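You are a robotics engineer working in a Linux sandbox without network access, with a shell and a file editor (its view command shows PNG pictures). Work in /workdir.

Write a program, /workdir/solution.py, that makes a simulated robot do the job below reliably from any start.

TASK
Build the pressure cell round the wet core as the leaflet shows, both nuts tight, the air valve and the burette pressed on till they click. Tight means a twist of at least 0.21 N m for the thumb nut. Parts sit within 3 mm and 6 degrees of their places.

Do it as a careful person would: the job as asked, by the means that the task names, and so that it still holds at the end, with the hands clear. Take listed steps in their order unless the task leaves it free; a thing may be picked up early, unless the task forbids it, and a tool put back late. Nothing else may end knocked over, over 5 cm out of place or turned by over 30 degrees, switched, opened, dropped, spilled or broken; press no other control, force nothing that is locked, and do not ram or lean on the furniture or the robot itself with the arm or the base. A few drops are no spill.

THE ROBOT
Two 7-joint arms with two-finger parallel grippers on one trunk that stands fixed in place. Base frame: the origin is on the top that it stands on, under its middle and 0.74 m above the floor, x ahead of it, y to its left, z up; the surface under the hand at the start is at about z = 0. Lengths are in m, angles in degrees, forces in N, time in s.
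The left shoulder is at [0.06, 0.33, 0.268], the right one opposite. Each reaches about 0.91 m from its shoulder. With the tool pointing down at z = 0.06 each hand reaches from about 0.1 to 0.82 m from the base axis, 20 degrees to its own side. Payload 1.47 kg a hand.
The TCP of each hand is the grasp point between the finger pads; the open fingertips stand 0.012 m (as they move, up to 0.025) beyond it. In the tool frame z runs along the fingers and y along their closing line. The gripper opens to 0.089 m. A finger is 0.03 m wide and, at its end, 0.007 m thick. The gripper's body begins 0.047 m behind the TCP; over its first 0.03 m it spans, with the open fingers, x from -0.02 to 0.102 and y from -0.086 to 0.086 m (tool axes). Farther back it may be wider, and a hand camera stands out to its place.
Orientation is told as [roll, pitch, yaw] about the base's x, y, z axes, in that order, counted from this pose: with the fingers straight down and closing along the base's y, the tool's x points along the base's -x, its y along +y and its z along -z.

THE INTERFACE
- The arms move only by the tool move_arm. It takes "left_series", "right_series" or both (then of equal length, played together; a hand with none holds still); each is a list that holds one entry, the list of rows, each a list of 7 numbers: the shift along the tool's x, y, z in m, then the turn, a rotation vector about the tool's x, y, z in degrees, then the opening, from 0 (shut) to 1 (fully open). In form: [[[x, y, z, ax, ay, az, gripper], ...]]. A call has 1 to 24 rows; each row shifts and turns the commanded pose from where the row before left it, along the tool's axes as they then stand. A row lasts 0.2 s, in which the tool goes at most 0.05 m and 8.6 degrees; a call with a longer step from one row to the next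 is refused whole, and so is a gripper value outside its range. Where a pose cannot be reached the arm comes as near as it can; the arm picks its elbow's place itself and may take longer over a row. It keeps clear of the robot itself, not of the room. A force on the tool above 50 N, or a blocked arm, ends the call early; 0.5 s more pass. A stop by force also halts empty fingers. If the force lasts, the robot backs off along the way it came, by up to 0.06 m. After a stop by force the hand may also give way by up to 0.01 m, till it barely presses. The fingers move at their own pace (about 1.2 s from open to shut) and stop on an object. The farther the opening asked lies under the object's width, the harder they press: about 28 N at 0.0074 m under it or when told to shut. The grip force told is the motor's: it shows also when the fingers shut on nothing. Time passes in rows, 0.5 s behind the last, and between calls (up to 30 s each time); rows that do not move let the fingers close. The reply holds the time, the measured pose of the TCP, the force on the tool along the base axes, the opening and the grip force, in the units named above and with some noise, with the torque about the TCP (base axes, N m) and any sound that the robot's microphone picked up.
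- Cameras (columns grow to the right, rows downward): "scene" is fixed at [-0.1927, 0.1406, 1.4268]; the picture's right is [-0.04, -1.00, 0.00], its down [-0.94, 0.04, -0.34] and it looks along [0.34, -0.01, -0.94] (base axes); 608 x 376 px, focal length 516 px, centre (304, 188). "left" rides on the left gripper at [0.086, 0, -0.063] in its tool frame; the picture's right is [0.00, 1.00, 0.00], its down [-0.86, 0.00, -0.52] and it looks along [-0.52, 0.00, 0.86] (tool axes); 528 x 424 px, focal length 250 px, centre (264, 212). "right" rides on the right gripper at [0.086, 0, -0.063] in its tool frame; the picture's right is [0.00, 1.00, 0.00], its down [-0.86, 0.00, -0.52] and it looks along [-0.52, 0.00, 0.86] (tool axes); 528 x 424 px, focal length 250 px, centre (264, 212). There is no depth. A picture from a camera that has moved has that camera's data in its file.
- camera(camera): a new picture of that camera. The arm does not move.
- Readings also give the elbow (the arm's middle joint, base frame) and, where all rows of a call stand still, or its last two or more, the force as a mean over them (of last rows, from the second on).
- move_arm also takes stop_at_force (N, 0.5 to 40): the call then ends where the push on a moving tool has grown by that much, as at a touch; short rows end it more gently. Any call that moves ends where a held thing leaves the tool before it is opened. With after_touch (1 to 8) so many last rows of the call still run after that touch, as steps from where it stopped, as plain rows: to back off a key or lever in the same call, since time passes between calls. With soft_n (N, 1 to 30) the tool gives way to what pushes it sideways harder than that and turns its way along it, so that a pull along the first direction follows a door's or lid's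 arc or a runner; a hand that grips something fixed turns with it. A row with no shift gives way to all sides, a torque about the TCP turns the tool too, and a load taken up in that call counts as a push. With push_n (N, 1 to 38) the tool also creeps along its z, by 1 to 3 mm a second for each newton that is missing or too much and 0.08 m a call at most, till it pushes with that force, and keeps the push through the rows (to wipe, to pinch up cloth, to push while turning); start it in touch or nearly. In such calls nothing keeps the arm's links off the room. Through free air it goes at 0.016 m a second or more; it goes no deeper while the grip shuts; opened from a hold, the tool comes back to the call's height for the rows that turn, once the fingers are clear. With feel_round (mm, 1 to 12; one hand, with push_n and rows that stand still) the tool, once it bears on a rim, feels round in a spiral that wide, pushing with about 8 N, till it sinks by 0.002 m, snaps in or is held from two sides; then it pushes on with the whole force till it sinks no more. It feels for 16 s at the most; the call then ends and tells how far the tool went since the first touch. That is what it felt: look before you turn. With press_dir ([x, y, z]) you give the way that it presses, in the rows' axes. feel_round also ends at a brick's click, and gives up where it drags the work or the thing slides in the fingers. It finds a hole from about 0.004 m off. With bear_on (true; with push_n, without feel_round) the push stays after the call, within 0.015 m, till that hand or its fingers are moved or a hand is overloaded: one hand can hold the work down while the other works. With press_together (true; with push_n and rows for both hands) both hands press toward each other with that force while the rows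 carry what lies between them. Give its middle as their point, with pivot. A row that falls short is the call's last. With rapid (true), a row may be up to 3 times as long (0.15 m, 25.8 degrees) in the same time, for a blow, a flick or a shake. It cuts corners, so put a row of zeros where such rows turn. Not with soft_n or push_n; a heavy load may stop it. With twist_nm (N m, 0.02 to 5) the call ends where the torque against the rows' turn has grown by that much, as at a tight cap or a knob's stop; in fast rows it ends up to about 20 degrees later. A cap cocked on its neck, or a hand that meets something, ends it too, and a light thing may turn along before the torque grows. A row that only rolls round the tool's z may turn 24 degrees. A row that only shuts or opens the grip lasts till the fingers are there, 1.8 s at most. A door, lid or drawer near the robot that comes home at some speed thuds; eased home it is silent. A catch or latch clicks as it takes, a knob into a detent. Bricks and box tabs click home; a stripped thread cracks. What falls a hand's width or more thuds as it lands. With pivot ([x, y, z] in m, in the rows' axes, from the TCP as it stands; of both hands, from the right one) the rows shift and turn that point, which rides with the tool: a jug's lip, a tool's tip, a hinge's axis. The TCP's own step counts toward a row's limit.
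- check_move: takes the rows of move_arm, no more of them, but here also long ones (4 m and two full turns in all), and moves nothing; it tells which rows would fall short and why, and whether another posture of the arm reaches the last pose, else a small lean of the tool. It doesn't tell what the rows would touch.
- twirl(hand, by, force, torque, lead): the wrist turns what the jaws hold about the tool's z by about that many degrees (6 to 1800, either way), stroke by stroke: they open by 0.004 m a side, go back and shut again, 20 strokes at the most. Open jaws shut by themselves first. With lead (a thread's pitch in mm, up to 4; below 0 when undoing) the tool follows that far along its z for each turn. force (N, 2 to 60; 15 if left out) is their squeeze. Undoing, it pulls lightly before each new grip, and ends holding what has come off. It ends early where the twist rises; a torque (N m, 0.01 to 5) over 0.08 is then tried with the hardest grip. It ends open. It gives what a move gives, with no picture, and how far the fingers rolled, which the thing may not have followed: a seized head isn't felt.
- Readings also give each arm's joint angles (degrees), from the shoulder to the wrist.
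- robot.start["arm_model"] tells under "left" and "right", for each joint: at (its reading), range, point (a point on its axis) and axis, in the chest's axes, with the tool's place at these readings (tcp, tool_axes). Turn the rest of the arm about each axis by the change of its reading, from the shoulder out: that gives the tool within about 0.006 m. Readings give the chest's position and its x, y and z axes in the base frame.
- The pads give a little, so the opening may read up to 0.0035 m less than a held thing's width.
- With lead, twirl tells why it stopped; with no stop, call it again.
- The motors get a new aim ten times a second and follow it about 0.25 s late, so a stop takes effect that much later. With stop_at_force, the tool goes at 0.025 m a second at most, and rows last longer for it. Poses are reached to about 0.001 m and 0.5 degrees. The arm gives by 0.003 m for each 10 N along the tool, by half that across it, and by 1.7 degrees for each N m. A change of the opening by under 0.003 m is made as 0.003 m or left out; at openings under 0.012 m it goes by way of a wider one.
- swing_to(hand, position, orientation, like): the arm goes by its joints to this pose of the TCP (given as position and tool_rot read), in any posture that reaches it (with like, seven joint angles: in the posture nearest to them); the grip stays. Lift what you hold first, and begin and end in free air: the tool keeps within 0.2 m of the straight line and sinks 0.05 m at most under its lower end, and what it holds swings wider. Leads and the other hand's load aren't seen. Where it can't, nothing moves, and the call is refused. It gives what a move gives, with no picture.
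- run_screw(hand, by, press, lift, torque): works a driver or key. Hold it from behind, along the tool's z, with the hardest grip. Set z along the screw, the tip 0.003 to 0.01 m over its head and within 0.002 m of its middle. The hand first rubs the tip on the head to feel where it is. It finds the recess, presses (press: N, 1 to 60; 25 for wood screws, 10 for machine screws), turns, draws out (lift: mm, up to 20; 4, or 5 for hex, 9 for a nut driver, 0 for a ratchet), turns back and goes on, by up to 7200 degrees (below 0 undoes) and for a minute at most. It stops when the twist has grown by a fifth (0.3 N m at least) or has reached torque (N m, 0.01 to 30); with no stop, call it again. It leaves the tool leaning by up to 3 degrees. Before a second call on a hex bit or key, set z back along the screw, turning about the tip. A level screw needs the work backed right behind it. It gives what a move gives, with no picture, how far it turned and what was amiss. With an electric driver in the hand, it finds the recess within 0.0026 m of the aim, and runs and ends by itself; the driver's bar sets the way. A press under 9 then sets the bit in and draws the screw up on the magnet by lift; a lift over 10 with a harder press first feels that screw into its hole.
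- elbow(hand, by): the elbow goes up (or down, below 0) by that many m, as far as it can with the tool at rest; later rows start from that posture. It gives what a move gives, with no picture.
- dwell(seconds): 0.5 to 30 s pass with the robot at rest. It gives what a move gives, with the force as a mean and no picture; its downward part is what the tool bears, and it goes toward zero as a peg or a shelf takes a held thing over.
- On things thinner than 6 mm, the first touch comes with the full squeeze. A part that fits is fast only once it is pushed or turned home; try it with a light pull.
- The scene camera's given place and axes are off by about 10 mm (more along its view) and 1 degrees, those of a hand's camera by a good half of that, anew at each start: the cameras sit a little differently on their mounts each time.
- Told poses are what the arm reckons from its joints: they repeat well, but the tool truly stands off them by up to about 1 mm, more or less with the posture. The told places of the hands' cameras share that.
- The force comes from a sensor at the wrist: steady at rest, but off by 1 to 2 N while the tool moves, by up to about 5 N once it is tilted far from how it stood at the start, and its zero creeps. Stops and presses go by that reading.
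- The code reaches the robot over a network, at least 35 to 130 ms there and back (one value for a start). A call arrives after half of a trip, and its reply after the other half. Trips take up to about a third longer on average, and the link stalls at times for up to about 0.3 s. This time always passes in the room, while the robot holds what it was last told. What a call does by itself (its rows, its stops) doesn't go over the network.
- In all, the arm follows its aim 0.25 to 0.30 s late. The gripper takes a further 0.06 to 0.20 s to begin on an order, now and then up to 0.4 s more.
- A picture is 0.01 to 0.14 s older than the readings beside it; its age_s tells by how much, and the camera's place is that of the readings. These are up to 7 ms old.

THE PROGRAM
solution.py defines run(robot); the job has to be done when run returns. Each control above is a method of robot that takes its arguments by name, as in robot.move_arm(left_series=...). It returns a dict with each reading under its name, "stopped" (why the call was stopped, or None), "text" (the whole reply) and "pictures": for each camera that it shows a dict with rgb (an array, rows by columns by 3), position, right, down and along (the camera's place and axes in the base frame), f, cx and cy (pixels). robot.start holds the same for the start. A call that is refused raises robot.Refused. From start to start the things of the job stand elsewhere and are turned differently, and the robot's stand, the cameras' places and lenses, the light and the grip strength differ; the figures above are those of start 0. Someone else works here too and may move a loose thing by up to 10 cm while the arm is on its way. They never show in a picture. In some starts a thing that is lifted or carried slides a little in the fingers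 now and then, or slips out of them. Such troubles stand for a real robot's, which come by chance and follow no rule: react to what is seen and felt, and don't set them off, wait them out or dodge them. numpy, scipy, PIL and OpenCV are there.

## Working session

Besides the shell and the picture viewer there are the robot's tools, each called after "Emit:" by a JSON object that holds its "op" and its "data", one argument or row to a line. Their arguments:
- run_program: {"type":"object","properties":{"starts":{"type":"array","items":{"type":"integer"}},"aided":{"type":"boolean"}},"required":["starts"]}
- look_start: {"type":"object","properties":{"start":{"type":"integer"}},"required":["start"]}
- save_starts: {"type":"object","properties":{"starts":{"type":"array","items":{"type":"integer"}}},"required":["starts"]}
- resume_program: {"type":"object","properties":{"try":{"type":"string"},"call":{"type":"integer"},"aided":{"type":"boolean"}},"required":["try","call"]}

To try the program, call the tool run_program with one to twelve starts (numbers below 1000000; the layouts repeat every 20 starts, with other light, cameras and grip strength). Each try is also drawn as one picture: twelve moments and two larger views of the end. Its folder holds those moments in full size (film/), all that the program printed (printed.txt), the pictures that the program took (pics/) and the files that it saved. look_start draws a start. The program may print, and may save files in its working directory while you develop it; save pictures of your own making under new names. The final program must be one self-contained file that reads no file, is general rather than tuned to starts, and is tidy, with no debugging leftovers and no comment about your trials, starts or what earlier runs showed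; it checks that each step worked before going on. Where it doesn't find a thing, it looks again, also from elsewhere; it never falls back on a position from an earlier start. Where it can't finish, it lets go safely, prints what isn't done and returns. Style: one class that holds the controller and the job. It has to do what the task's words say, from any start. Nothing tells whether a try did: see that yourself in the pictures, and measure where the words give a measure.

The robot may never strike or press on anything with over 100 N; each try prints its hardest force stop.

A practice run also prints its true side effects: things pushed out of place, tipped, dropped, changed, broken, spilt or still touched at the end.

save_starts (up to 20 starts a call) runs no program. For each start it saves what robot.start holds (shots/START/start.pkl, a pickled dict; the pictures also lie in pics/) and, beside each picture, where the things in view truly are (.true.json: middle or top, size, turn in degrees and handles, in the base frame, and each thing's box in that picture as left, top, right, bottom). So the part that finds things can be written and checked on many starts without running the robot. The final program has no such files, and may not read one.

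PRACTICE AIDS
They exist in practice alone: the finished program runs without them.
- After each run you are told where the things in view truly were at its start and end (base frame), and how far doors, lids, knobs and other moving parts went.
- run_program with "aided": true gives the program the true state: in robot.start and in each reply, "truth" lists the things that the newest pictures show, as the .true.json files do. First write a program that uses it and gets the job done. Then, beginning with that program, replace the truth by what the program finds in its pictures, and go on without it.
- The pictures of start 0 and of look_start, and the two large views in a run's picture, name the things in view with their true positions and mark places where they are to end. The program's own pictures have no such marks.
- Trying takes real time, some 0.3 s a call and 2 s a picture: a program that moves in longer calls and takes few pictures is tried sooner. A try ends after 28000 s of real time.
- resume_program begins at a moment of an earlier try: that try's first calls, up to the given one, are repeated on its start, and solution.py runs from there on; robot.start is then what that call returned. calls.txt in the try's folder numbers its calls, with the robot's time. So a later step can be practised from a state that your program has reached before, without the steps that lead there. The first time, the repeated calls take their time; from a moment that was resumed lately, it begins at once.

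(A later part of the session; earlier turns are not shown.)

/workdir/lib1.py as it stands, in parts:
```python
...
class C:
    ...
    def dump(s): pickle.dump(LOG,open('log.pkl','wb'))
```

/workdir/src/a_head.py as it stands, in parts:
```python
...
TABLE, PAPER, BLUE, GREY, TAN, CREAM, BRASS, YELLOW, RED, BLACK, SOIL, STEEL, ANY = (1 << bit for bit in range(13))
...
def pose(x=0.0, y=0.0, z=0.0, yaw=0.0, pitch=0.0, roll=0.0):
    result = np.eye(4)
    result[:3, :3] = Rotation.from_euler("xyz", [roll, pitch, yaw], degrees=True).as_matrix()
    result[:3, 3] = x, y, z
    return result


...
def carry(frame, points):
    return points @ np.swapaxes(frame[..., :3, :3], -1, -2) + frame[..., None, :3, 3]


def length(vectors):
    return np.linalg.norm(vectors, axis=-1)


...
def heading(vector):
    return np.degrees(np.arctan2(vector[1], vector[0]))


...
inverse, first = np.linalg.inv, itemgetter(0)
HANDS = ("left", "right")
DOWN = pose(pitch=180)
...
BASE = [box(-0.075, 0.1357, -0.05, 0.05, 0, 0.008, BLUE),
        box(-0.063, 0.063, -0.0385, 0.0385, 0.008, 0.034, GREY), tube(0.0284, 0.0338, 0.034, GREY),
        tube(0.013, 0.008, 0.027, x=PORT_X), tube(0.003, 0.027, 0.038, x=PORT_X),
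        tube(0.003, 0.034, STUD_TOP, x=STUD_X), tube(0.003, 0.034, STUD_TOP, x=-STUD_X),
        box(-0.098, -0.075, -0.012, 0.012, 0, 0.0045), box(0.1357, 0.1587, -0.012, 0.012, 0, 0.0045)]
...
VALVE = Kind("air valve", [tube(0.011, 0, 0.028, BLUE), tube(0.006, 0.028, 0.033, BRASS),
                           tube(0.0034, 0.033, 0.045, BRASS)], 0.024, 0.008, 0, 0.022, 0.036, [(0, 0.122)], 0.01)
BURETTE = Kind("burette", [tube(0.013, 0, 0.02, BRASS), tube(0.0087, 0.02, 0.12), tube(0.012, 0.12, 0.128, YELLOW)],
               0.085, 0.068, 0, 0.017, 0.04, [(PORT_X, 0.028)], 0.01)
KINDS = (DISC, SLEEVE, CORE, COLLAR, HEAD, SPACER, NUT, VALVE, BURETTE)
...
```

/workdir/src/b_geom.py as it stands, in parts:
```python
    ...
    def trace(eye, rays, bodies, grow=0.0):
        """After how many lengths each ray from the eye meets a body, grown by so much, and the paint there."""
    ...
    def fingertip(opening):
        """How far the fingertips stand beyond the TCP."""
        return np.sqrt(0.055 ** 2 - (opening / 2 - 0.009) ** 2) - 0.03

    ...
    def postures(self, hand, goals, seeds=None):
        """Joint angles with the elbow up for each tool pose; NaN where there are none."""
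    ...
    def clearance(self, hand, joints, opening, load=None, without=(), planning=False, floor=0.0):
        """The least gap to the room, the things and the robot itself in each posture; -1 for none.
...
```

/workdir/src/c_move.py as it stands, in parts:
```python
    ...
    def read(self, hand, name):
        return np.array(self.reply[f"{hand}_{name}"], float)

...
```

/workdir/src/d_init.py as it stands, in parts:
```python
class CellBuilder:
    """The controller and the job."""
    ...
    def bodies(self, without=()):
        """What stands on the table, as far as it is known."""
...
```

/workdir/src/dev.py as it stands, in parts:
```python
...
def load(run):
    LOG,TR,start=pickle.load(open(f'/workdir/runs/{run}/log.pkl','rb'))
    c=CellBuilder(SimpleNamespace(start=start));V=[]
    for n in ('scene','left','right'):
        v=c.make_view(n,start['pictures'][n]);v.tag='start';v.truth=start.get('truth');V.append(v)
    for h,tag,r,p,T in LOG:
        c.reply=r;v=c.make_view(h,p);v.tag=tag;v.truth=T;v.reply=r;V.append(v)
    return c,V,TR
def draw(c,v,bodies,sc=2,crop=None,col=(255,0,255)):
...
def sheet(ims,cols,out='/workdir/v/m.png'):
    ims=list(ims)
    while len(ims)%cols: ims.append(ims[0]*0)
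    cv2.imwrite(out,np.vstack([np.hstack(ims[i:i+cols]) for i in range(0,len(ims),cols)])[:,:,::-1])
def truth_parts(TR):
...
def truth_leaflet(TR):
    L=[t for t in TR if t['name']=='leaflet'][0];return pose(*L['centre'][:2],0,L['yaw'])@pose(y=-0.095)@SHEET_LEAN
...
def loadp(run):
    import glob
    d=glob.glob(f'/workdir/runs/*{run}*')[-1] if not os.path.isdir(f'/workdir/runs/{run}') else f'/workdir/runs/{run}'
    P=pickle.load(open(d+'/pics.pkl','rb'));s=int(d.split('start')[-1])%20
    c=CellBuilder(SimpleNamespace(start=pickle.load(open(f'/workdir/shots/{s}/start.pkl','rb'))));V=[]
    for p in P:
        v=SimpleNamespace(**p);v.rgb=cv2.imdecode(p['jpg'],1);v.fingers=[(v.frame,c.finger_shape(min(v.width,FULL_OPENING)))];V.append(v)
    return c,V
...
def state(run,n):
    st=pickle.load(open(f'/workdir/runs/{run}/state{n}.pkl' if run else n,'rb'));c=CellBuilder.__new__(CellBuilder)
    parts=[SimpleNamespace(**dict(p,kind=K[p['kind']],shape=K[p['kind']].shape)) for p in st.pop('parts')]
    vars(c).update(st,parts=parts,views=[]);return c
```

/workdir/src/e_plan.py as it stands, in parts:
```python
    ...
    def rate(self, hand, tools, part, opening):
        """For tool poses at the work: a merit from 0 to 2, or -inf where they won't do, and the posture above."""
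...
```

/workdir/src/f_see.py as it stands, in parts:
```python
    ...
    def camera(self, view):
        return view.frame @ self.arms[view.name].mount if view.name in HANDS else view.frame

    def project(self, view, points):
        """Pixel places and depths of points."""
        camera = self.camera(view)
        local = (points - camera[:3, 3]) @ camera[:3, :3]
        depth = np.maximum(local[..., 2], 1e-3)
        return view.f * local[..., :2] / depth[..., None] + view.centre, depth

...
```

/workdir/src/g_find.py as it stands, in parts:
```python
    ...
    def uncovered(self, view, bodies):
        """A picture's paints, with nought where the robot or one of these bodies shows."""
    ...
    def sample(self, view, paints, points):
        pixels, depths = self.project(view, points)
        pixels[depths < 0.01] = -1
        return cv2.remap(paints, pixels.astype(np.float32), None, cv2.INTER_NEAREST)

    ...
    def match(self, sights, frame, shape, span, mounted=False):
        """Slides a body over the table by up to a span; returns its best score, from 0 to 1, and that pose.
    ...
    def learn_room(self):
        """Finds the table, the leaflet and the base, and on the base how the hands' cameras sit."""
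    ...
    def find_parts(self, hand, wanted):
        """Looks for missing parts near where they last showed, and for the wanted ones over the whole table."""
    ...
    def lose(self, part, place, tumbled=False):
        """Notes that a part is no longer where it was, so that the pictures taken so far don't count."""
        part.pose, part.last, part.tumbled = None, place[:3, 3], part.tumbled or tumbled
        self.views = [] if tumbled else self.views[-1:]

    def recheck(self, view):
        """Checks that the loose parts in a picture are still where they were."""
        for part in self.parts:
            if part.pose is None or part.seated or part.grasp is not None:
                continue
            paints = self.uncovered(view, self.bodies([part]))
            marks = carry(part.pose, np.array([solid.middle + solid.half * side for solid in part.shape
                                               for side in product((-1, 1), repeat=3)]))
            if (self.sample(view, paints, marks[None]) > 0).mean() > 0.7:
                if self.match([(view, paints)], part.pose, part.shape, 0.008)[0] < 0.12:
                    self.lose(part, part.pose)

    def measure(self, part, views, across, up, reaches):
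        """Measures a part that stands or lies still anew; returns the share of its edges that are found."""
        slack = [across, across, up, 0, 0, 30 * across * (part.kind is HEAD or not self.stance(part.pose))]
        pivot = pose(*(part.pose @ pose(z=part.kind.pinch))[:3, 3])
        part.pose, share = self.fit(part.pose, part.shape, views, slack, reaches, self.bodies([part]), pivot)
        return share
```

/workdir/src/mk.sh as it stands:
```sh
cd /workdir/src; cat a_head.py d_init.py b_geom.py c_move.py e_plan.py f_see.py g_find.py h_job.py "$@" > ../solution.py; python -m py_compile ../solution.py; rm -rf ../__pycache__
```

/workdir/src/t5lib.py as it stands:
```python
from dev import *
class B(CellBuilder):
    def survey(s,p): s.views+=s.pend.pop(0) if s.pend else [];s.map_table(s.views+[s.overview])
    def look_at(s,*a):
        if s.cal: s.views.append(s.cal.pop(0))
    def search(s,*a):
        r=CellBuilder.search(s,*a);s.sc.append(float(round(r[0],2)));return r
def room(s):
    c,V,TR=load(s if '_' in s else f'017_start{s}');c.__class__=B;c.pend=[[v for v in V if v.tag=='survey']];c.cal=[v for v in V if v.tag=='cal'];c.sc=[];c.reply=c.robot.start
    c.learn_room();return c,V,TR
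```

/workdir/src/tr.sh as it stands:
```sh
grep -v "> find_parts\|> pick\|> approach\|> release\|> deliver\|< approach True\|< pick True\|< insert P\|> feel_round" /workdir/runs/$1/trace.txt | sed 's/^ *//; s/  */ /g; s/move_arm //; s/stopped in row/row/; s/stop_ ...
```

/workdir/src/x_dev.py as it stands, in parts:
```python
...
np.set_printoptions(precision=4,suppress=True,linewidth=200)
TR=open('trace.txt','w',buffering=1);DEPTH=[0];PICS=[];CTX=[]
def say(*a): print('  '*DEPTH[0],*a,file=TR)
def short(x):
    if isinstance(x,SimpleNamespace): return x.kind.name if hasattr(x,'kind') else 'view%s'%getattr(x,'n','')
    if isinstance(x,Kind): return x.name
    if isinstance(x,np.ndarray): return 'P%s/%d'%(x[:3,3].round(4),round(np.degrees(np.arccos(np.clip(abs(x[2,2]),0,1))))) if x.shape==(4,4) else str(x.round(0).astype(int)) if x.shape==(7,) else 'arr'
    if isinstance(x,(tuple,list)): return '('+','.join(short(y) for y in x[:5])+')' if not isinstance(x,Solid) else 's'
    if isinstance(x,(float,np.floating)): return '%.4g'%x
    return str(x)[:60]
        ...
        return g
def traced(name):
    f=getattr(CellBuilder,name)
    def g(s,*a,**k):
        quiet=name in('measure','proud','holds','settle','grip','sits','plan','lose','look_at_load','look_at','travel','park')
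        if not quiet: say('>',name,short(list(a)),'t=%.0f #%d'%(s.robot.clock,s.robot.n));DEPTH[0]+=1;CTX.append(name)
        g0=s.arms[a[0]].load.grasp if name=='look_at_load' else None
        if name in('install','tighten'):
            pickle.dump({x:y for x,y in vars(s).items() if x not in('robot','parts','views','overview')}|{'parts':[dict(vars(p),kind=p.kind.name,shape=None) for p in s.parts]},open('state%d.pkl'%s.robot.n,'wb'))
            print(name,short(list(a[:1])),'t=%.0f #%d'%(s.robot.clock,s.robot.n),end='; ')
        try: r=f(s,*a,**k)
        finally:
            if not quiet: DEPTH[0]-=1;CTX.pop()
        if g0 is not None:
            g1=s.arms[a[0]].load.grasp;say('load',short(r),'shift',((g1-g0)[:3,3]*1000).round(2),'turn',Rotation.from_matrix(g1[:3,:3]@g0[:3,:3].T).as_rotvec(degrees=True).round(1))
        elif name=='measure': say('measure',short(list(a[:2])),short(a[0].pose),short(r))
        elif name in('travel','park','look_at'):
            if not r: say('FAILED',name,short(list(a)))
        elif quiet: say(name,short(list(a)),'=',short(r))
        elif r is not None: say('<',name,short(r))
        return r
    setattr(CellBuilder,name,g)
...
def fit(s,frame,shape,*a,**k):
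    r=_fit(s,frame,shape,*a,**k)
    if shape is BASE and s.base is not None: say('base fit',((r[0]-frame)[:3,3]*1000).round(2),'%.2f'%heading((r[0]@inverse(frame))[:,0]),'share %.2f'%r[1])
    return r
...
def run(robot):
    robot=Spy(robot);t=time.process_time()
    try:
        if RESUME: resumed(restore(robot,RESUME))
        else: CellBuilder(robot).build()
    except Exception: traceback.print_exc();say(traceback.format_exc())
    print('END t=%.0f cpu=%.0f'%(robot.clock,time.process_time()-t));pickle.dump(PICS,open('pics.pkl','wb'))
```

View /workdir/v/m.png

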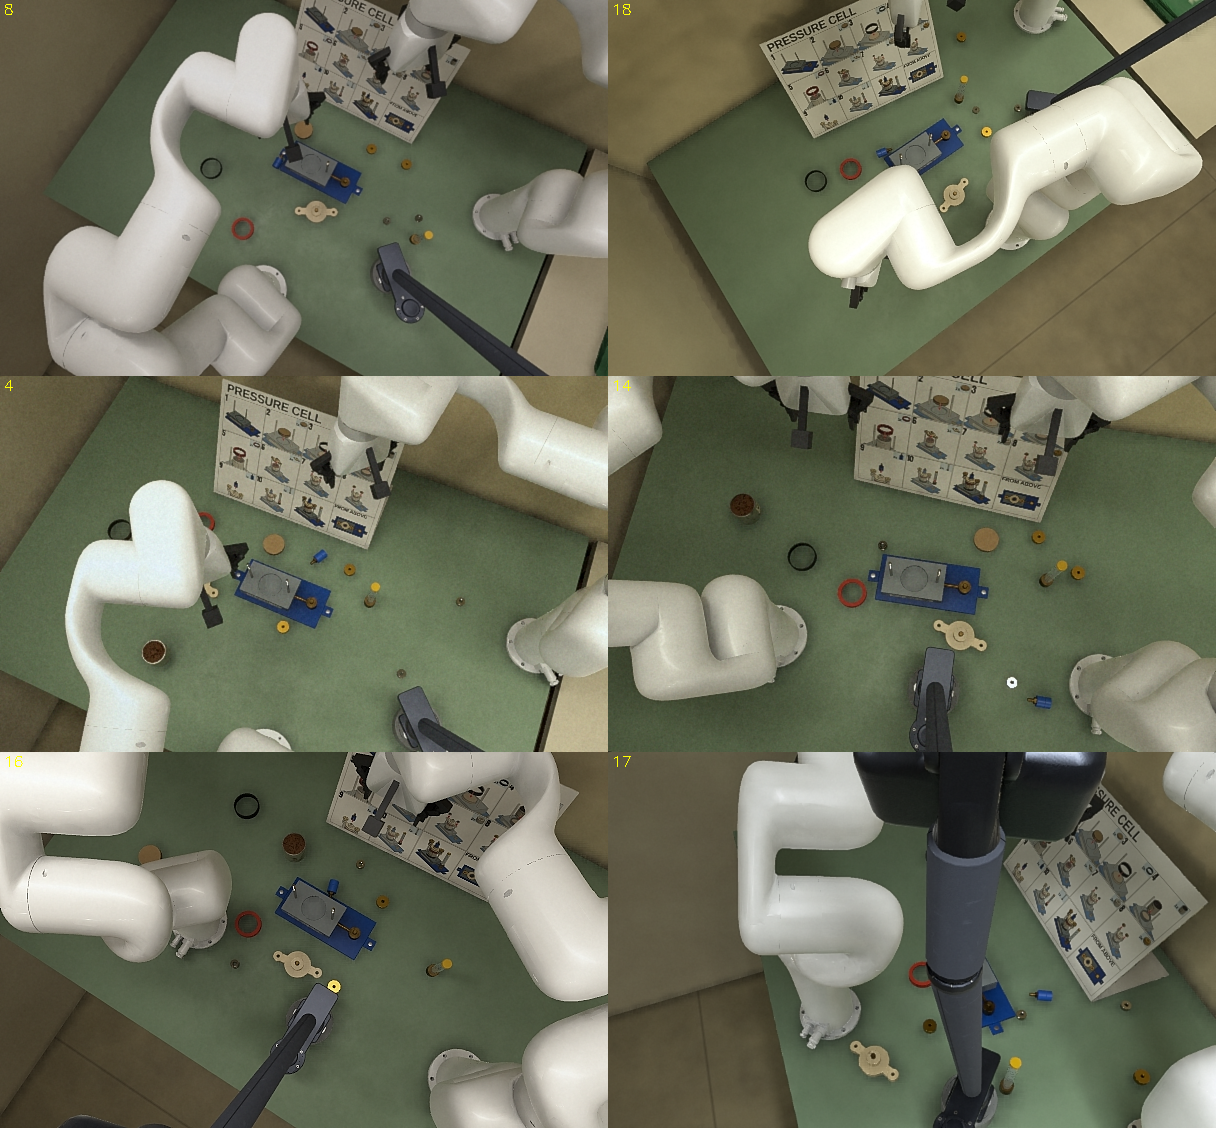

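```bash
cd /workdir/src && python - <<'E'
def sub(f,a,b):
    s=open(f).read();assert s.count(a)==1,(f,a,s.count(a));open(f,'w').write(s.replace(a,b))
s=open('g_find.py').read()
a=s.index('    def recheck');b=s.index('    def measure')
s=s[:a]+'''    def recheck(self, view):
        """Checks that the loose parts in a picture still show their paints or their edges where they were."""
        for part in self.parts:
            if part.pose is None or part.seated or part.grasp is not None:
                continue
            others = self.bodies([part])
            paints = self.uncovered(view, others)
            marks = carry(part.pose, np.array([solid.middle + solid.half * side for solid in part.shape
                                               for side in product((-1, 1), repeat=3)]))
            if (self.sample(view, paints, marks[None]) > 0).mean() > 0.7:
                if (self.match([(view, paints)], part.pose, part.shape, 0.008)[0] < 0.12 and
                        self.fit(part.pose, part.shape, [view], [0.003, 0.003, 0, 0, 0, 0], (7, 4, 2), others)[1] < 0.55):
                    self.lose(part, part.pose)

'''+s[b:]
open('g_find.py','w').write(s)
sub('x_dev.py','''            pickle.dump({x:y for x,y in vars(s).items() if x not in('robot','parts','views','overview')}|{'parts':[dict(vars(p),kind=p.kind.name,shape=None) for p in s.parts]},open('state%d.pkl'%s.robot.n,'wb'))
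            print(name,short(list(a[:1])),'t=%.0f #%d'%(s.robot.clock,s.robot.n),end='; ')''','''            save(s,'state%d.pkl'%s.robot.n)''')
sub('x_dev.py','def traced(name):','''def save(s,f): pickle.dump({x:y for x,y in vars(s).items() if x not in('robot','parts','views','overview')}|{'parts':[dict(vars(p),kind=p.kind.name,shape=None) for p in s.parts]},open(f,'wb'))
def traced(name):''')
sub('x_dev.py',"'t=%.0f #%d'%(s.robot.clock,s.robot.n));DEPTH","'t=%.0f #%d w=%.0f'%(s.robot.clock,s.robot.n,time.time()-T0));DEPTH")
sub('x_dev.py',"TR=open(","T0=time.time();TR=open(")
sub('x_dev.py',"print('END t=%.0f cpu=%.0f'%(robot.clock,time.process_time()-t));","print('END cpu=%.0f wall=%.0f'%(time.process_time()-t,time.time()-T0));")
open('x_surv.py','w').write('''
def build(s):
    s.learn_room();s.find_parts('left',s.parts);save(s,'room.pkl');print([p.kind.name for p in s.parts if p.pose is None])
CellBuilder.build=build
''')
E
sh mk.sh x_dev.py x_surv.py
```

```text
(no output)
```

Emit:
{"op": "run_program", "data": {
  "starts": [51,52,53,54,55,56,57,58,59],
  "aided": true
}}

```text
start 51: the program ran to its end; ended at 63 s after 39 calls; force stops 0; side effects: none; picture: runs/021_start51/film.png
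truly, at the start (base frame, m): porous disc middle [0.514, 0.337, 0.006], turned 112.0 degrees; seal sleeve middle [0.39, 0.35, 0.008], turned 40.0 degrees; wet core middle [0.651, 0.344, 0.025], turned 43.0 degrees; seal collar middle [0.486, 0.098, 0.007], turned -70.0 degrees; cell head middle [0.36, -0.024, 0.018], turned -28.0 degrees; spacer middle [0.251, 0.236, 0.005], turned -173.0 degrees; spacer middle [0.239, -0.063, 0.005], turned -33.0 degrees; air valve middle [0.299, -0.12, 0.011], turned 145.0 degrees; burette middle [0.202, -0.014, 0.064], turned 133.0 degrees; thumb nut middle [0.269, 0.11, 0.008], turned -65.0 degrees; thumb nut middle [0.108, 0.114, 0.008], turned 19.0 degrees; leaflet middle [0.645, -0.014, 0.133], turned -140.0 degrees
truly, at the end (base frame, m): porous disc middle [0.514, 0.337, 0.006], turned 112.0 degrees; seal sleeve middle [0.39, 0.35, 0.008], turned 40.0 degrees; wet core middle [0.651, 0.344, 0.025], turned 43.0 degrees; seal collar middle [0.486, 0.098, 0.007], turned -70.0 degrees; cell head middle [0.36, -0.024, 0.018], turned -28.0 degrees; spacer middle [0.251, 0.236, 0.005], turned -173.0 degrees; spacer middle [0.239, -0.063, 0.005], turned -33.0 degrees; air valve middle [0.299, -0.12, 0.011], turned 145.0 degrees; burette middle [0.202, -0.014, 0.064], turned 133.0 degrees; thumb nut middle [0.269, 0.11, 0.008], turned -65.0 degrees; thumb nut middle [0.108, 0.114, 0.008], turned 19.0 degrees; leaflet middle [0.645, -0.014, 0.133], turned -140.0 degrees
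[]
END cpu=17 wall=129

start 52: the program ran to its end; ended at 68 s after 40 calls; force stops 0; side effects: none; picture: runs/021_start52/film.png
truly, at the start (base frame, m): porous disc middle [0.6, 0.433, 0.006], turned 139.0 degrees; seal sleeve middle [0.67, 0.239, 0.008], turned -166.0 degrees; wet core middle [0.443, 0.056, 0.025], turned 11.0 degrees; seal collar middle [0.533, 0.137, 0.007], turned 24.0 degrees; cell head middle [0.41, 0.357, 0.018], turned -94.0 degrees; spacer middle [0.248, 0.048, 0.005], turned 32.0 degrees; spacer middle [0.303, 0.157, 0.005], turned 146.0 degrees; air valve middle [0.184, -0.116, 0.011], turned -172.0 degrees; burette middle [0.264, -0.014, 0.064], turned 170.0 degrees; thumb nut middle [0.338, 0.196, 0.008], turned -31.0 degrees; thumb nut middle [0.313, -0.038, 0.008], turned 41.0 degrees; leaflet middle [0.531, -0.122, 0.133], turned -129.0 degrees
truly, at the end (base frame, m): porous disc middle [0.6, 0.433, 0.006], turned 139.0 degrees; seal sleeve middle [0.67, 0.239, 0.008], turned -166.0 degrees; wet core middle [0.443, 0.056, 0.025], turned 11.0 degrees; seal collar middle [0.533, 0.137, 0.007], turned 24.0 degrees; cell head middle [0.41, 0.357, 0.018], turned -94.0 degrees; spacer middle [0.248, 0.048, 0.005], turned 32.0 degrees; spacer middle [0.303, 0.157, 0.005], turned 146.0 degrees; air valve middle [0.184, -0.116, 0.011], turned -172.0 degrees; burette middle [0.264, -0.014, 0.064], turned 170.0 degrees; thumb nut middle [0.338, 0.196, 0.008], turned -31.0 degrees; thumb nut middle [0.313, -0.038, 0.008], turned 41.0 degrees; leaflet middle [0.531, -0.122, 0.133], turned -129.0 degrees
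[]
END cpu=16 wall=139

start 53: the program ran to its end; ended at 107 s after 59 calls; force stops 0; side effects: none; picture: runs/021_start53/film.png
truly, at the start (base frame, m): porous disc middle [0.468, 0.408, 0.006], turned -99.0 degrees; seal sleeve middle [0.451, 0.102, 0.008], turned -93.0 degrees; wet core middle [0.39, 0.518, 0.025], turned -165.0 degrees; seal collar middle [0.613, 0.408, 0.007], turned -109.0 degrees; cell head middle [0.239, 0.185, 0.018], turned 55.0 degrees; spacer middle [0.361, -0.008, 0.005], turned 110.0 degrees; spacer middle [0.117, 0.146, 0.005], turned 168.0 degrees; air valve middle [0.368, -0.127, 0.011], turned -155.0 degrees; burette middle [0.125, -0.024, 0.064], turned 130.0 degrees; thumb nut middle [0.209, 0.06, 0.008], turned 12.0 degrees; thumb nut middle [0.276, -0.065, 0.008], turned -96.0 degrees; leaflet middle [0.621, 0.013, 0.133], turned -141.0 degrees
truly, at the end (base frame, m): porous disc middle [0.468, 0.408, 0.006], turned -99.0 degrees; seal sleeve middle [0.451, 0.102, 0.008], turned -93.0 degrees; wet core middle [0.39, 0.518, 0.025], turned -165.0 degrees; seal collar middle [0.613, 0.408, 0.007], turned -109.0 degrees; cell head middle [0.239, 0.185, 0.018], turned 55.0 degrees; spacer middle [0.361, -0.008, 0.005], turned 110.0 degrees; spacer middle [0.117, 0.146, 0.005], turned 168.0 degrees; air valve middle [0.368, -0.127, 0.011], turned -155.0 degrees; burette middle [0.125, -0.024, 0.064], turned 130.0 degrees; thumb nut middle [0.209, 0.06, 0.008], turned 12.0 degrees; thumb nut middle [0.276, -0.065, 0.008], turned -96.0 degrees
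[]
END cpu=24 wall=182

start 54: the program ran to its end; ended at 87 s after 46 calls; force stops 0; side effects: none; picture: runs/021_start54/film.png
truly, at the start (base frame, m): porous disc middle [0.33, -0.07, 0.006], turned -124.0 degrees; seal sleeve middle [0.232, 0.312, 0.008], turned -79.0 degrees; wet core middle [0.313, 0.448, 0.025], turned 39.0 degrees; seal collar middle [0.171, 0.193, 0.007], turned 41.0 degrees; cell head middle [0.117, -0.039, 0.018], turned 73.0 degrees; spacer middle [0.04, -0.153, 0.005], turned -127.0 degrees; spacer middle [0.283, 0.148, 0.005], turned 161.0 degrees; air valve middle [0.012, -0.208, 0.011], turned 89.0 degrees; burette middle [0.259, -0.204, 0.064], turned -163.0 degrees; thumb nut middle [0.285, -0.268, 0.008], turned -89.0 degrees; thumb nut middle [0.351, -0.179, 0.008], turned -64.0 degrees; leaflet middle [0.503, 0.019, 0.133], turned -95.0 degrees
truly, at the end (base frame, m): porous disc middle [0.33, -0.07, 0.006], turned -124.0 degrees; seal sleeve middle [0.232, 0.312, 0.008], turned -79.0 degrees; wet core middle [0.313, 0.448, 0.025], turned 39.0 degrees; seal collar middle [0.171, 0.193, 0.007], turned 41.0 degrees; cell head middle [0.117, -0.039, 0.018], turned 73.0 degrees; spacer middle [0.04, -0.153, 0.005], turned -127.0 degrees; spacer middle [0.283, 0.148, 0.005], turned 161.0 degrees; air valve middle [0.012, -0.208, 0.011], turned 89.0 degrees; burette middle [0.259, -0.204, 0.064], turned -163.0 degrees; thumb nut middle [0.285, -0.268, 0.008], turned -89.0 degrees; thumb nut middle [0.351, -0.179, 0.008], turned -64.0 degrees; leaflet middle [0.503, 0.019, 0.133], turned -95.0 degrees
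[]
END cpu=18 wall=158

start 55: the program ran to its end; ended at 66 s after 40 calls; force stops 0; side effects: none; picture: runs/021_start55/film.png
truly, at the start (base frame, m): porous disc middle [0.524, 0.43, 0.006], turned 166.0 degrees; seal sleeve middle [0.403, 0.354, 0.008], turned -24.0 degrees; wet core middle [0.52, 0.285, 0.025], turned 106.0 degrees; seal collar middle [0.681, 0.319, 0.007], turned 92.0 degrees; cell head middle [0.297, 0.176, 0.018], turned -144.0 degrees; spacer middle [0.403, 0.017, 0.005], turned 11.0 degrees; spacer middle [0.266, 0.042, 0.005], turned 8.0 degrees; air valve middle [0.468, 0.051, 0.011], turned -177.0 degrees; burette middle [0.32, -0.055, 0.064], turned 161.0 degrees; thumb nut middle [0.144, 0.083, 0.008], turned -49.0 degrees; thumb nut middle [0.502, 0.089, 0.008], turned -159.0 degrees; leaflet middle [0.536, -0.086, 0.133], turned -133.0 degrees
truly, at the end (base frame, m): porous disc middle [0.524, 0.43, 0.006], turned 166.0 degrees; seal sleeve middle [0.403, 0.354, 0.008], turned -24.0 degrees; wet core middle [0.52, 0.285, 0.025], turned 106.0 degrees; seal collar middle [0.681, 0.319, 0.007], turned 92.0 degrees; cell head middle [0.297, 0.176, 0.018], turned -144.0 degrees; spacer middle [0.403, 0.017, 0.005], turned 11.0 degrees; spacer middle [0.266, 0.042, 0.005], turned 8.0 degrees; air valve middle [0.468, 0.051, 0.011], turned -177.0 degrees; burette middle [0.32, -0.055, 0.064], turned 161.0 degrees; thumb nut middle [0.144, 0.083, 0.008], turned -49.0 degrees; thumb nut middle [0.502, 0.089, 0.008], turned -159.0 degrees; leaflet middle [0.536, -0.086, 0.133], turned -133.0 degrees
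[]
END cpu=17 wall=136

start 56: the program ran to its end; ended at 62 s after 39 calls; force stops 0; side effects: none; picture: runs/021_start56/film.png
truly, at the start (base frame, m): seal sleeve middle [0.351, 0.389, 0.008], turned 86.0 degrees; wet core middle [0.315, 0.232, 0.025], turned 152.0 degrees; seal collar middle [0.112, 0.231, 0.007], turned 66.0 degrees; cell head middle [0.091, 0.087, 0.018], turned -82.0 degrees; spacer middle [0.02, 0.208, 0.005], turned -63.0 degrees; spacer middle [0.365, 0.086, 0.005], turned -95.0 degrees; air valve middle [0.277, 0.109, 0.011], turned 7.0 degrees; burette middle [0.234, -0.173, 0.064], turned 155.0 degrees; thumb nut middle [0.312, -0.002, 0.008], turned 169.0 degrees; leaflet middle [0.521, 0.003, 0.133], turned -87.0 degrees
truly, at the end (base frame, m): porous disc middle [0.129, 0.516, 0.006], turned -167.0 degrees; seal sleeve middle [0.351, 0.389, 0.008], turned 86.0 degrees; wet core middle [0.315, 0.232, 0.025], turned 152.0 degrees; seal collar middle [0.112, 0.231, 0.007], turned 66.0 degrees; cell head middle [0.091, 0.087, 0.018], turned -82.0 degrees; spacer middle [0.02, 0.208, 0.005], turned -63.0 degrees; spacer middle [0.365, 0.086, 0.005], turned -95.0 degrees; air valve middle [0.277, 0.109, 0.011], turned 7.0 degrees; burette middle [0.234, -0.173, 0.064], turned 155.0 degrees; thumb nut middle [0.312, -0.002, 0.008], turned 169.0 degrees; thumb nut middle [0.091, -0.007, 0.008], turned 99.0 degrees; leaflet middle [0.521, 0.003, 0.133], turned -87.0 degrees
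[]
END cpu=16 wall=131

start 57: the program ran to its end; ended at 58 s after 38 calls; force stops 0; side effects: none; picture: runs/021_start57/film.png
truly, at the start (base frame, m): porous disc middle [0.246, 0.392, 0.006], turned 81.0 degrees; seal sleeve middle [0.559, 0.309, 0.008], turned -36.0 degrees; wet core middle [0.31, 0.463, 0.025], turned -43.0 degrees; seal collar middle [0.22, 0.194, 0.007], turned -94.0 degrees; cell head middle [0.002, 0.197, 0.018], turned -103.0 degrees; spacer middle [0.329, -0.218, 0.005], turned -8.0 degrees; spacer middle [0.218, -0.03, 0.005], turned 45.0 degrees; air valve middle [0.275, -0.051, 0.011], turned 109.0 degrees; burette middle [0.061, -0.052, 0.064], turned 134.0 degrees; thumb nut middle [0.186, -0.276, 0.008], turned 51.0 degrees; leaflet middle [0.525, -0.07, 0.133], turned -135.0 degrees
truly, at the end (base frame, m): porous disc middle [0.246, 0.392, 0.006], turned 81.0 degrees; seal sleeve middle [0.559, 0.309, 0.008], turned -36.0 degrees; wet core middle [0.31, 0.463, 0.025], turned -43.0 degrees; seal collar middle [0.22, 0.194, 0.007], turned -94.0 degrees; cell head middle [0.002, 0.197, 0.018], turned -103.0 degrees; spacer middle [0.329, -0.218, 0.005], turned -8.0 degrees; spacer middle [0.218, -0.03, 0.005], turned 45.0 degrees; air valve middle [0.275, -0.051, 0.011], turned 109.0 degrees; burette middle [0.061, -0.052, 0.064], turned 134.0 degrees; thumb nut middle [0.113, 0.129, 0.008], turned 60.0 degrees; thumb nut middle [0.186, -0.276, 0.008], turned 51.0 degrees; leaflet middle [0.525, -0.07, 0.133], turned -135.0 degrees
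[]
END cpu=17 wall=125

start 58: the program ran to its end; ended at 59 s after 38 calls; force stops 0; side effects: none; picture: runs/021_start58/film.png
truly, at the start (base frame, m): porous disc middle [0.388, 0.414, 0.006], turned -11.0 degrees; seal sleeve middle [0.604, 0.294, 0.008], turned 143.0 degrees; wet core middle [0.28, 0.385, 0.025], turned -45.0 degrees; seal collar middle [0.516, 0.244, 0.007], turned -106.0 degrees; cell head middle [0.22, 0.27, 0.018], turned 61.0 degrees; spacer middle [0.075, -0.017, 0.005], turned -75.0 degrees; spacer middle [0.193, 0.01, 0.005], turned 119.0 degrees; air valve middle [0.431, 0.179, 0.011], turned -148.0 degrees; burette middle [0.247, -0.016, 0.064], turned 169.0 degrees; thumb nut middle [0.269, -0.213, 0.008], turned -180.0 degrees; thumb nut middle [0.156, 0.074, 0.008], turned -95.0 degrees; leaflet middle [0.527, -0.03, 0.133], turned -143.0 degrees
truly, at the end (base frame, m): porous disc middle [0.388, 0.414, 0.006], turned -11.0 degrees; seal sleeve middle [0.604, 0.294, 0.008], turned 143.0 degrees; wet core middle [0.28, 0.385, 0.025], turned -45.0 degrees; seal collar middle [0.516, 0.244, 0.007], turned -106.0 degrees; cell head middle [0.22, 0.27, 0.018], turned 61.0 degrees; spacer middle [0.075, -0.017, 0.005], turned -75.0 degrees; spacer middle [0.193, 0.01, 0.005], turned 119.0 degrees; air valve middle [0.431, 0.179, 0.011], turned -148.0 degrees; burette middle [0.247, -0.016, 0.064], turned 169.0 degrees; thumb nut middle [0.269, -0.213, 0.008], turned -180.0 degrees; thumb nut middle [0.156, 0.074, 0.008], turned -95.0 degrees; leaflet middle [0.527, -0.03, 0.133], turned -143.0 degrees
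[]
END cpu=16 wall=112

start 59: the program ran to its end; ended at 106 s after 55 calls; force stops 0; side effects: none; picture: runs/021_start59/film.png
truly, at the start (base frame, m): porous disc middle [0.382, 0.28, 0.006], turned 59.0 degrees; seal sleeve middle [0.534, 0.428, 0.008], turned 107.0 degrees; wet core middle [0.512, 0.317, 0.025], turned -3.0 degrees; seal collar middle [0.646, 0.367, 0.007], turned -105.0 degrees; cell head middle [0.365, 0.428, 0.018], turned -78.0 degrees; spacer middle [0.318, 0.209, 0.005], turned -132.0 degrees; spacer middle [0.181, -0.147, 0.005], turned -167.0 degrees; air valve middle [0.408, 0.037, 0.011], turned -164.0 degrees; burette middle [0.164, -0.013, 0.064], turned 161.0 degrees; thumb nut middle [0.147, 0.052, 0.008], turned 156.0 degrees; thumb nut middle [0.431, 0.102, 0.008], turned 107.0 degrees; leaflet middle [0.61, -0.026, 0.133], turned -133.0 degrees
truly, at the end (base frame, m): porous disc middle [0.382, 0.28, 0.006], turned 59.0 degrees; seal sleeve middle [0.534, 0.428, 0.008], turned 107.0 degrees; wet core middle [0.512, 0.317, 0.025], turned -3.0 degrees; seal collar middle [0.646, 0.367, 0.007], turned -105.0 degrees; cell head middle [0.365, 0.428, 0.018], turned -78.0 degrees; spacer middle [0.318, 0.209, 0.005], turned -132.0 degrees; spacer middle [0.181, -0.147, 0.005], turned -167.0 degrees; air valve middle [0.408, 0.037, 0.011], turned -164.0 degrees; burette middle [0.164, -0.013, 0.064], turned 161.0 degrees; thumb nut middle [0.147, 0.052, 0.008], turned 156.0 degrees; thumb nut middle [0.431, 0.102, 0.008], turned 107.0 degrees
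[]
END cpu=23 wall=198
```

```bash
cd /workdir/src && for s in 51 52 53 54 55 56 57 58 59; do cp ../runs/021_start$s/room.pkl room$s.pkl; echo $s $(grep "search" ../runs/021_start$s/trace.txt | sed -E "s/.*search \[(.*)\] ([0-9]+) \(([0-9.]{0,4}).*/\1\3/; s/'[a-z]+ //; s/'//g") F$(grep -c "FAILED\|REFUSED" ../runs/021_start$s/trace.txt) $(grep "base fit" ../runs/021_start$s/trace.txt | sed 's/.*share//'); done; python - <<'E'
from dev import *
import json,glob
for s in range(51,60):
    c=state(None,f'room{s}.pkl');T={}
    for p in pickle.load(open(f'../runs/021_start{s}/pics.pkl','rb')):
        for t in p['truth'] or []: T[(t['name'],tuple(np.round(t['centre'],2)))]=t
    tp=truth_parts(T.values());print(s,[round(min([length((p.pose-q.pose)[:2,3]) for q in tp if q.kind is p.kind]+[9])*1000,1).item() for p in c.parts],round(length((c.leaflet-truth_leaflet(T.values()))[:2,3]),3))
E
(python t14.py 51 52 53 54 55 > o1.txt 2>&1 &  python t14.py 56 57 58 59 > o2.txt 2>&1; wait); cat o1.txt o2.txt
```

```text
51 0.37 0.32 head0.59 core0.56 disc0.67 collar0.57 sleeve0.62 valve0.49 burette0.44 nut0.70 nut0.53 spacer0.66 spacer0.56 F0 0.84 0.89 0.90 0.87
52 0.22 0.36 head0.68 core0.64 disc0.65 collar0.55 sleeve0.70 valve0.57 burette0.42 nut0.55 nut0.40 spacer0.57 spacer0.52 F0 0.84 0.92 0.91 0.86
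53 0.35 0.41 head0.65 core0.53 disc0.62 collar0.46 sleeve0.66 valve0.54 burette0.37 nut0.76 nut0.60 spacer0.75 spacer0.75 burette0.34 burette0.31 burette0.37 burette0.37 burette0.37 burette0.37 burette0.38 F0 0.84 0.87 0.90 0.88
54 0.27 0.34 head0.69 core0.53 disc0.71 collar0.51 sleeve0.67 valve0.48 burette0.35 nut0.77 nut0.43 spacer0.66 spacer0.64 burette0.35 burette0.38 F0 0.86 0.90 0.92 0.90
55 0.28 0.47 head0.62 core0.59 disc0.67 collar0.46 sleeve0.59 valve0.60 burette0.38 nut0.76 nut0.72 spacer0.71 spacer0.68 F0 0.76 0.92 0.89 0.77
56 0.29 0.30 head0.71 core0.71 disc0.63 collar0.54 sleeve0.59 valve0.48 burette0.49 nut0.84 nut0.79 spacer0.76 spacer0.64 F0 0.86 0.89 0.89 0.89
57 0.43 0.50 head0.64 core0.55 disc0.68 collar0.48 sleeve0.62 valve0.65 burette0.43 nut0.78 nut0.72 spacer0.76 spacer0.70 F0 0.87 0.91 0.91 0.91
58 0.35 0.46 head0.61 core0.53 disc0.59 collar0.44 sleeve0.46 valve0.50 burette0.42 nut0.75 nut0.56 spacer0.67 spacer0.43 F0 0.80 0.91 0.90 0.82
59 0.35 0.41 head0.58 core0.53 disc0.73 collar0.47 sleeve0.63 valve0.54 burette0.31 nut0.63 nut0.62 spacer0.53 spacer0.52 burette0.32 burette0.34 burette0.35 burette0.35 burette0.36 burette0.47 F0 0.79 0.88 0.85 0.81
51 [2.8, 3.5, 1.1, 0.3, 2.9, 1.1, 3.3, 3.5, 1.9, 2.0, 1.3] 0.003
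52 [2.6, 1.3, 3.0, 1.1, 3.4, 1.6, 2.1, 1.6, 1.7, 2.1, 2.2] 0.002
53 [2.0, 1.8, 2.3, 1.0, 0.6, 3.0, 1.2, 2.0, 1.1, 1.8, 4.4] 0.003
54 [1.5, 1.6, 1.7, 1.9, 3.5, 4.0, 0.4, 2.1, 2.1, 2.8, 1.1] 0.001
55 [0.4, 2.9, 2.2, 3.3, 1.9, 2.8, 3.7, 2.5, 2.9, 2.7, 1.4] 0.001
56 [1.4, 2.3, 2.4, 2.4, 0.4, 45.3, 4.0, 1.8, 2.3, 1.3, 3.0] 0.002
57 [3.5, 0.6, 2.5, 1.1, 2.1, 1.4, 1.5, 1.1, 2.0, 1.0, 1.2] 0.004
58 [2.3, 3.9, 3.8, 2.0, 3.5, 0.8, 0.5, 2.1, 0.9, 1.4, 4.1] 0.003
59 [1.0, 1.6, 2.3, 2.4, 0.9, 0.6, 1.4, 0.8, 3.0, 2.0, 1.6] 0.002
51 [0.4137 0.1805] -135.1491679730579
   spacer [ 0.2384 -0.0642] right (135, -20, 0) 1.97 -> 13 1.8 0.6
   air valve [ 0.3171 -0.1339] right (0, 35, 0) 1.62 -> 8 1.76 0.2
52 [0.4132 0.181 ] -135.0377997130463
   spacer [0.301  0.1577] right (135, 0, -0.009) 1.74 -> 23 1.72 0.5
   spacer [0.2458 0.0483] right (240, -20, 0) 1.94 -> 13 1.8 0.7
   thumb nut [ 0.3123 -0.0394] right (105, 0, 0.009) 1.24 -> 23 2.0 0.5
   thumb nut [0.3365 0.1967] right (330, 0, 0.009) 1.02 -> 23 1.97 0.5
   air valve [ 0.2055 -0.1142] left (180, 35, 0) 1.87 -> 0 [] 0.4
53 [0.4139 0.1805] -135.088749889344
   spacer [0.1126 0.1461] left (120, -20, 0) 1.88 -> 23 1.8 0.5
   air valve [ 0.388  -0.1205] left (0, 35, 0) 1.98 -> 12 1.74 0.2
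54 [0.2151 0.0702] -90.08584324081413
   seal sleeve [0.2331 0.3153] left (150, -20, 0) 1.86 -> 4 1.35 0.6
   seal collar [0.1707 0.1949] right (150, -20, 0) 1.96 -> 16 1.23 0.7
   spacer [ 0.0385 -0.1554] right (240, -20, 0) 1.81 -> 24 1.79 0.5
   spacer [0.2841 0.1484] left (210, -20, 0) 1.97 -> 20 1.8 0.6
   no hand can take the air valve where it is [ 0.0089 -0.2334]
55 [0.4148 0.1798] -135.17321647840723
   air valve [0.4914 0.0496] right (0, 50, 0) 1.92 -> 14 1.97 0.3
56 [0.2147 0.12  ] -89.82506865860972
   porous disc [0.1274 0.5178] left (0, 40, 0) 1.84 -> 2 0.84 0.4
   seal collar [0.1099 0.232 ] left (15, 40, 0) 1.46 -> 7 1.27 0.4
   spacer [0.017  0.2078] left (195, 40, 0) 1.65 -> 13 1.77 0.4
   thumb nut [ 0.0896 -0.0088] right (180, -20, 0) 1.65 -> 0 [] 0.6
   no hand can take the air valve where it is [0.299  0.1159]
57 [0.2724 0.1099] -134.90842591556012
   porous disc [0.2459 0.3945] right (285, 40, 0) 1.9 -> 1 0.92 0.5
   cell head [-0.0014  0.1977] left (75, -20, 0) 1.77 -> 2 1.97 0.3
   spacer [ 0.3298 -0.2189] right (255, 20, 0) 1.32 -> 23 1.79 0.5
   thumb nut [ 0.1856 -0.278 ] left (210, -20, 0) 1.91 -> 0 [] 0.6
   air valve [ 0.2831 -0.0735] right (0, 20, 0) 1.99 -> 0 [] 0.4
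   burette [ 0.06   -0.0531] left (120, -20, 0) 1.94 -> 20 1.92 0.4
58 [0.343  0.1809] -135.0463403922133
   wet core [0.2799 0.3889] left (330, 0, -0.009) 1.81 -> 14 1.78 0.6
   cell head [0.2179 0.2711] right (180, -20, 0) 1.96 -> 2 1.96 0.5
   spacer [0.1924 0.0087] right (300, -20, 0) 1.79 -> 23 1.78 0.6
   spacer [ 0.0714 -0.0188] right (345, 40, 0) 1.12 -> 15 1.84 0.5
   no hand can take the air valve where it is [0.4506 0.1915]
59 [0.4131 0.1809] -135.09296520854966
   air valve [0.4291 0.0429] left (0, 50, 0) 1.91 -> 24 1.97 0.3
```

```bash
cd /workdir/src && cat > t18.py <<'E'
from dev import *
ims=[]
for s in (48,58,56,54):
    c=state(None,f'room{s}.pkl');p=[p for p in c.parts if p.kind is VALVE][0]
    L=inverse(c.base)@p.pose;print(s,L[:3,3],heading(L[:,2]),p.pose[:3,3],heading(p.pose[:,2]))
    if s==48: c2,V,TR=load('017_start48');V=V[3:]
    else: c2,V=loadp(f'021_start{s}')
    for h in HANDS: c2.arms[h].mount=c.arms[h].mount
    m=(p.pose@pose(z=0.02))[:3,3];R=[]
    for v in V:
        u,d=c2.project(v,m)
        if (u>40).all() and (u<[488,384]).all() and c2.trace(c2.camera(v)[:3,3],(m-c2.camera(v)[:3,3])[None],[(c.base,BASE)]+v.fingers)[0][0]>1: R.append((d,v))
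    R.sort(key=first)
    for d,v in (R[0],R[len(R)//2]): ims.append(draw(c2,v,[(p.pose,p.shape),(c.base,BASE)],int(d*12+1),(300,300)))
sheet(ims,4)
E
python t18.py
```

```text
48 [-0.0871 -0.0504  0.011 ] 90.84857475459523 [0.3688 0.2074 0.011 ] -44.06219446192857
58 [-0.0836  0.0685  0.011 ] -12.03994967776322 [0.4506 0.1915 0.011 ] -147.0862900699765
56 [0.0043 0.0843 0.011 ] -73.09666716260259 [0.299  0.1159 0.011 ] -162.9217358212123
54 [ 0.3039 -0.2057  0.011 ] 179.27616114803502 [ 0.0089 -0.2334  0.011 ] 89.19031790722089
```

View /workdir/v/m.png

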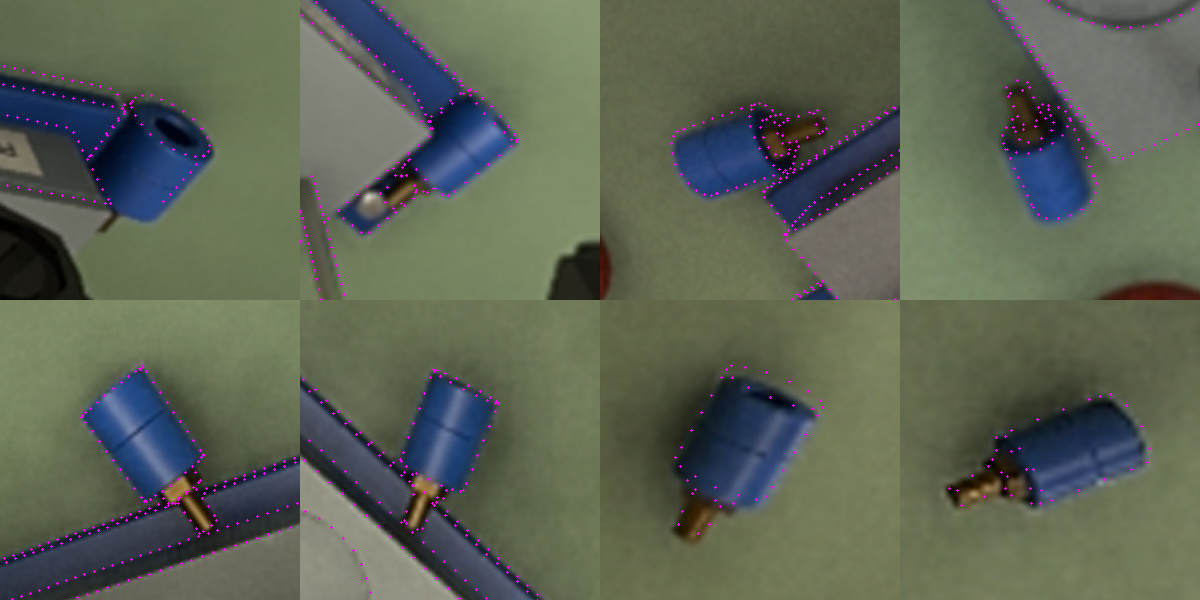

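```bash
cd /workdir/src && cat > t19.py <<'E'
from dev import *
def gp(c,part,pinch,width,low,yaw,tilt):
    P=(part.pose@pose(z=pinch))[:3,3];depth=P[2]-low
    cos,sin=np.cos(np.radians(tilt)),abs(np.sin(np.radians(tilt)))
    aside=np.sign(tilt)*max(0.015-depth/(cos+sin),0);aside=np.clip(aside,-0.011,0.011)
    along=c.fingertip(width)-(depth-(0.015-abs(aside))*sin)/cos
    return pose(*P,yaw+heading(part.pose[:,2]),tilt)@DOWN@pose(aside,0,-along)
for s in (48,58,56,54):
    c=state(None,f'room{s}.pkl');p=[p for p in c.parts if p.kind is VALVE][0]
    for k in KINDS[:-2]:
        for q,(x,z) in zip([q for q in c.parts if q.kind is k],k.seats): q.pose=c.base@pose(x,0,z)
    for name,pinch,width,low,yaws in (('std',.024,.022,.002,(0,180)),('mid',.014,.022,.002,(0,180)),('foot',.004,.022,.002,(0,180)),('end',.0225,.045,.002,(90,270)),('endhi',.0225,.045,.0085,(90,270))):
        S=[(y,t) for y in yaws for t in range(-50,51,10)];T=[gp(c,p,pinch,width,low,*st) for st in S]
        for h in HANDS:
            m,Q=c.rate(h,T,p,width+0.012);ok=[(st,round(float(x),1)) for st,x in zip(S,m) if x>-9]
            if ok: print(s,name,h,ok)
            if s==54 and name in('std','end') and h=='right':
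                Q=c.postures(h,T);g=c.clearance(h,Q,width+.012,None,[p],planning=True);print([(st,q.round().astype(int).tolist(),round(float(x),3)) for st,q,x in zip(S,Q,g) if x>-1])
print(c.arms['right'].model['range'],c.walls)
E
python t19.py
```

```text
48 end left [((90, 50), 1.0), ((270, -40), 1.1), ((270, -30), 1.1), ((270, -20), 1.1)]
48 endhi left [((90, 40), 1.1), ((90, 50), 1.8), ((270, -40), 1.6), ((270, -30), 1.4), ((270, -20), 1.1)]
58 foot left [((0, -40), 1.3), ((0, -30), 1.2), ((0, -20), 1.0), ((0, 10), 1.2), ((180, 20), 0.9), ((180, 30), 1.1), ((180, 40), 1.2), ((180, 50), 1.2)]
58 foot right [((0, 10), 1.2)]
58 endhi left [((90, -10), 1.0), ((90, 40), 1.0), ((270, -40), 1.0)]
58 endhi right [((90, -10), 1.0), ((90, 40), 1.1), ((270, -40), 1.0)]
56 mid left [((0, -40), 1.1), ((0, -30), 1.6), ((0, -20), 1.3), ((180, 30), 0.9), ((180, 40), 1.6)]
56 mid right [((0, -30), 1.6), ((0, -20), 1.3), ((180, 30), 1.1), ((180, 40), 1.6)]
56 foot left [((0, -30), 1.3), ((0, -20), 1.7), ((0, -10), 1.4), ((0, 0), 1.1), ((180, 30), 1.3), ((180, 40), 1.8)]
56 foot right [((0, -30), 1.2), ((0, -20), 1.7), ((0, -10), 1.4), ((0, 0), 1.1), ((180, 30), 1.5), ((180, 40), 1.8)]
54 std right [((180, -30), 1.4)]
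[((180, -50), [99, 9, 0, 154, 8, 67, 3], -0.05), ((180, -40), [101, -3, 0, 162, 9, 60, 5], -0.026), ((180, -30), [103, -15, 0, 171, 8, 53, 7], 0.015)]
54 mid right [((180, -30), 1.8)]
54 foot right [((180, -30), 1.8)]
54 end right [((90, 40), 1.6), ((270, -40), 1.5)]
[((90, 40), [146, -9, 0, 170, -25, 57, 168], 0.039), ((270, -50), [151, 3, 0, 163, -24, 63, -8], -0.007), ((270, -40), [146, -9, 0, 170, -25, 57, -12], 0.016)]
54 endhi right [((90, 40), 1.7), ((270, -40), 1.8)]
[[-175.0, 175.0], [-116.0, 118.0], [-175.0, 175.0], [-3.0, 181.0], [-175.0, 175.0], [-95.0, 178.0], [-175.0, 175.0]] [(array([0.0361, 0.9993]), np.float64(0.7160625828232122)), (array([-0.0092,  1.    ]), np.float64(0.7058051435681502)), (array([ 1.    , -0.0069]), np.float64(0.6401085539516275)), (array([0.9762, 0.2169]), np.float64(0.7510133795405105)), (array([0.816, 0.578]), np.float64(0.8658019746010076))]
```

```bash
cd /workdir/src && cat > t20.py <<'E'
from dev import *
ims=[];COL={BRASS:(255,160,0),YELLOW:(255,255,0),TABLE:(0,90,0)}
for s in (53,59):
    c=state(None,f'room{s}.pkl');p=[p for p in c.parts if p.kind is BURETTE][0];c2,V=loadp(f'021_start{s}')
    for h in HANDS: c2.arms[h].mount=c.arms[h].mount
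    m=(p.pose@pose(z=0.06))[:3,3];R=[]
    for v in V:
        u,d=c2.project(v,m)
        if (u>50).all() and (u<[478,374]).all(): R.append((d,v))
    R.sort(key=first)
    for d,v in (R[0],R[len(R)//2],R[-1]):
        P=c.paints(v.rgb);a=draw(c2,v,[(p.pose,p.shape)],2,(200,260));im=v.rgb*0+60
        im[P&TABLE>0]=COL[TABLE];im[P&BRASS>0]=COL[BRASS];im[P&YELLOW>0]=COL[YELLOW];v.rgb=im
        ims+=[a,draw(c2,v,[(p.pose,p.shape)],2,(200,260))]
sheet(ims,6)
E
python t20.py
```

```text
(no output)
```

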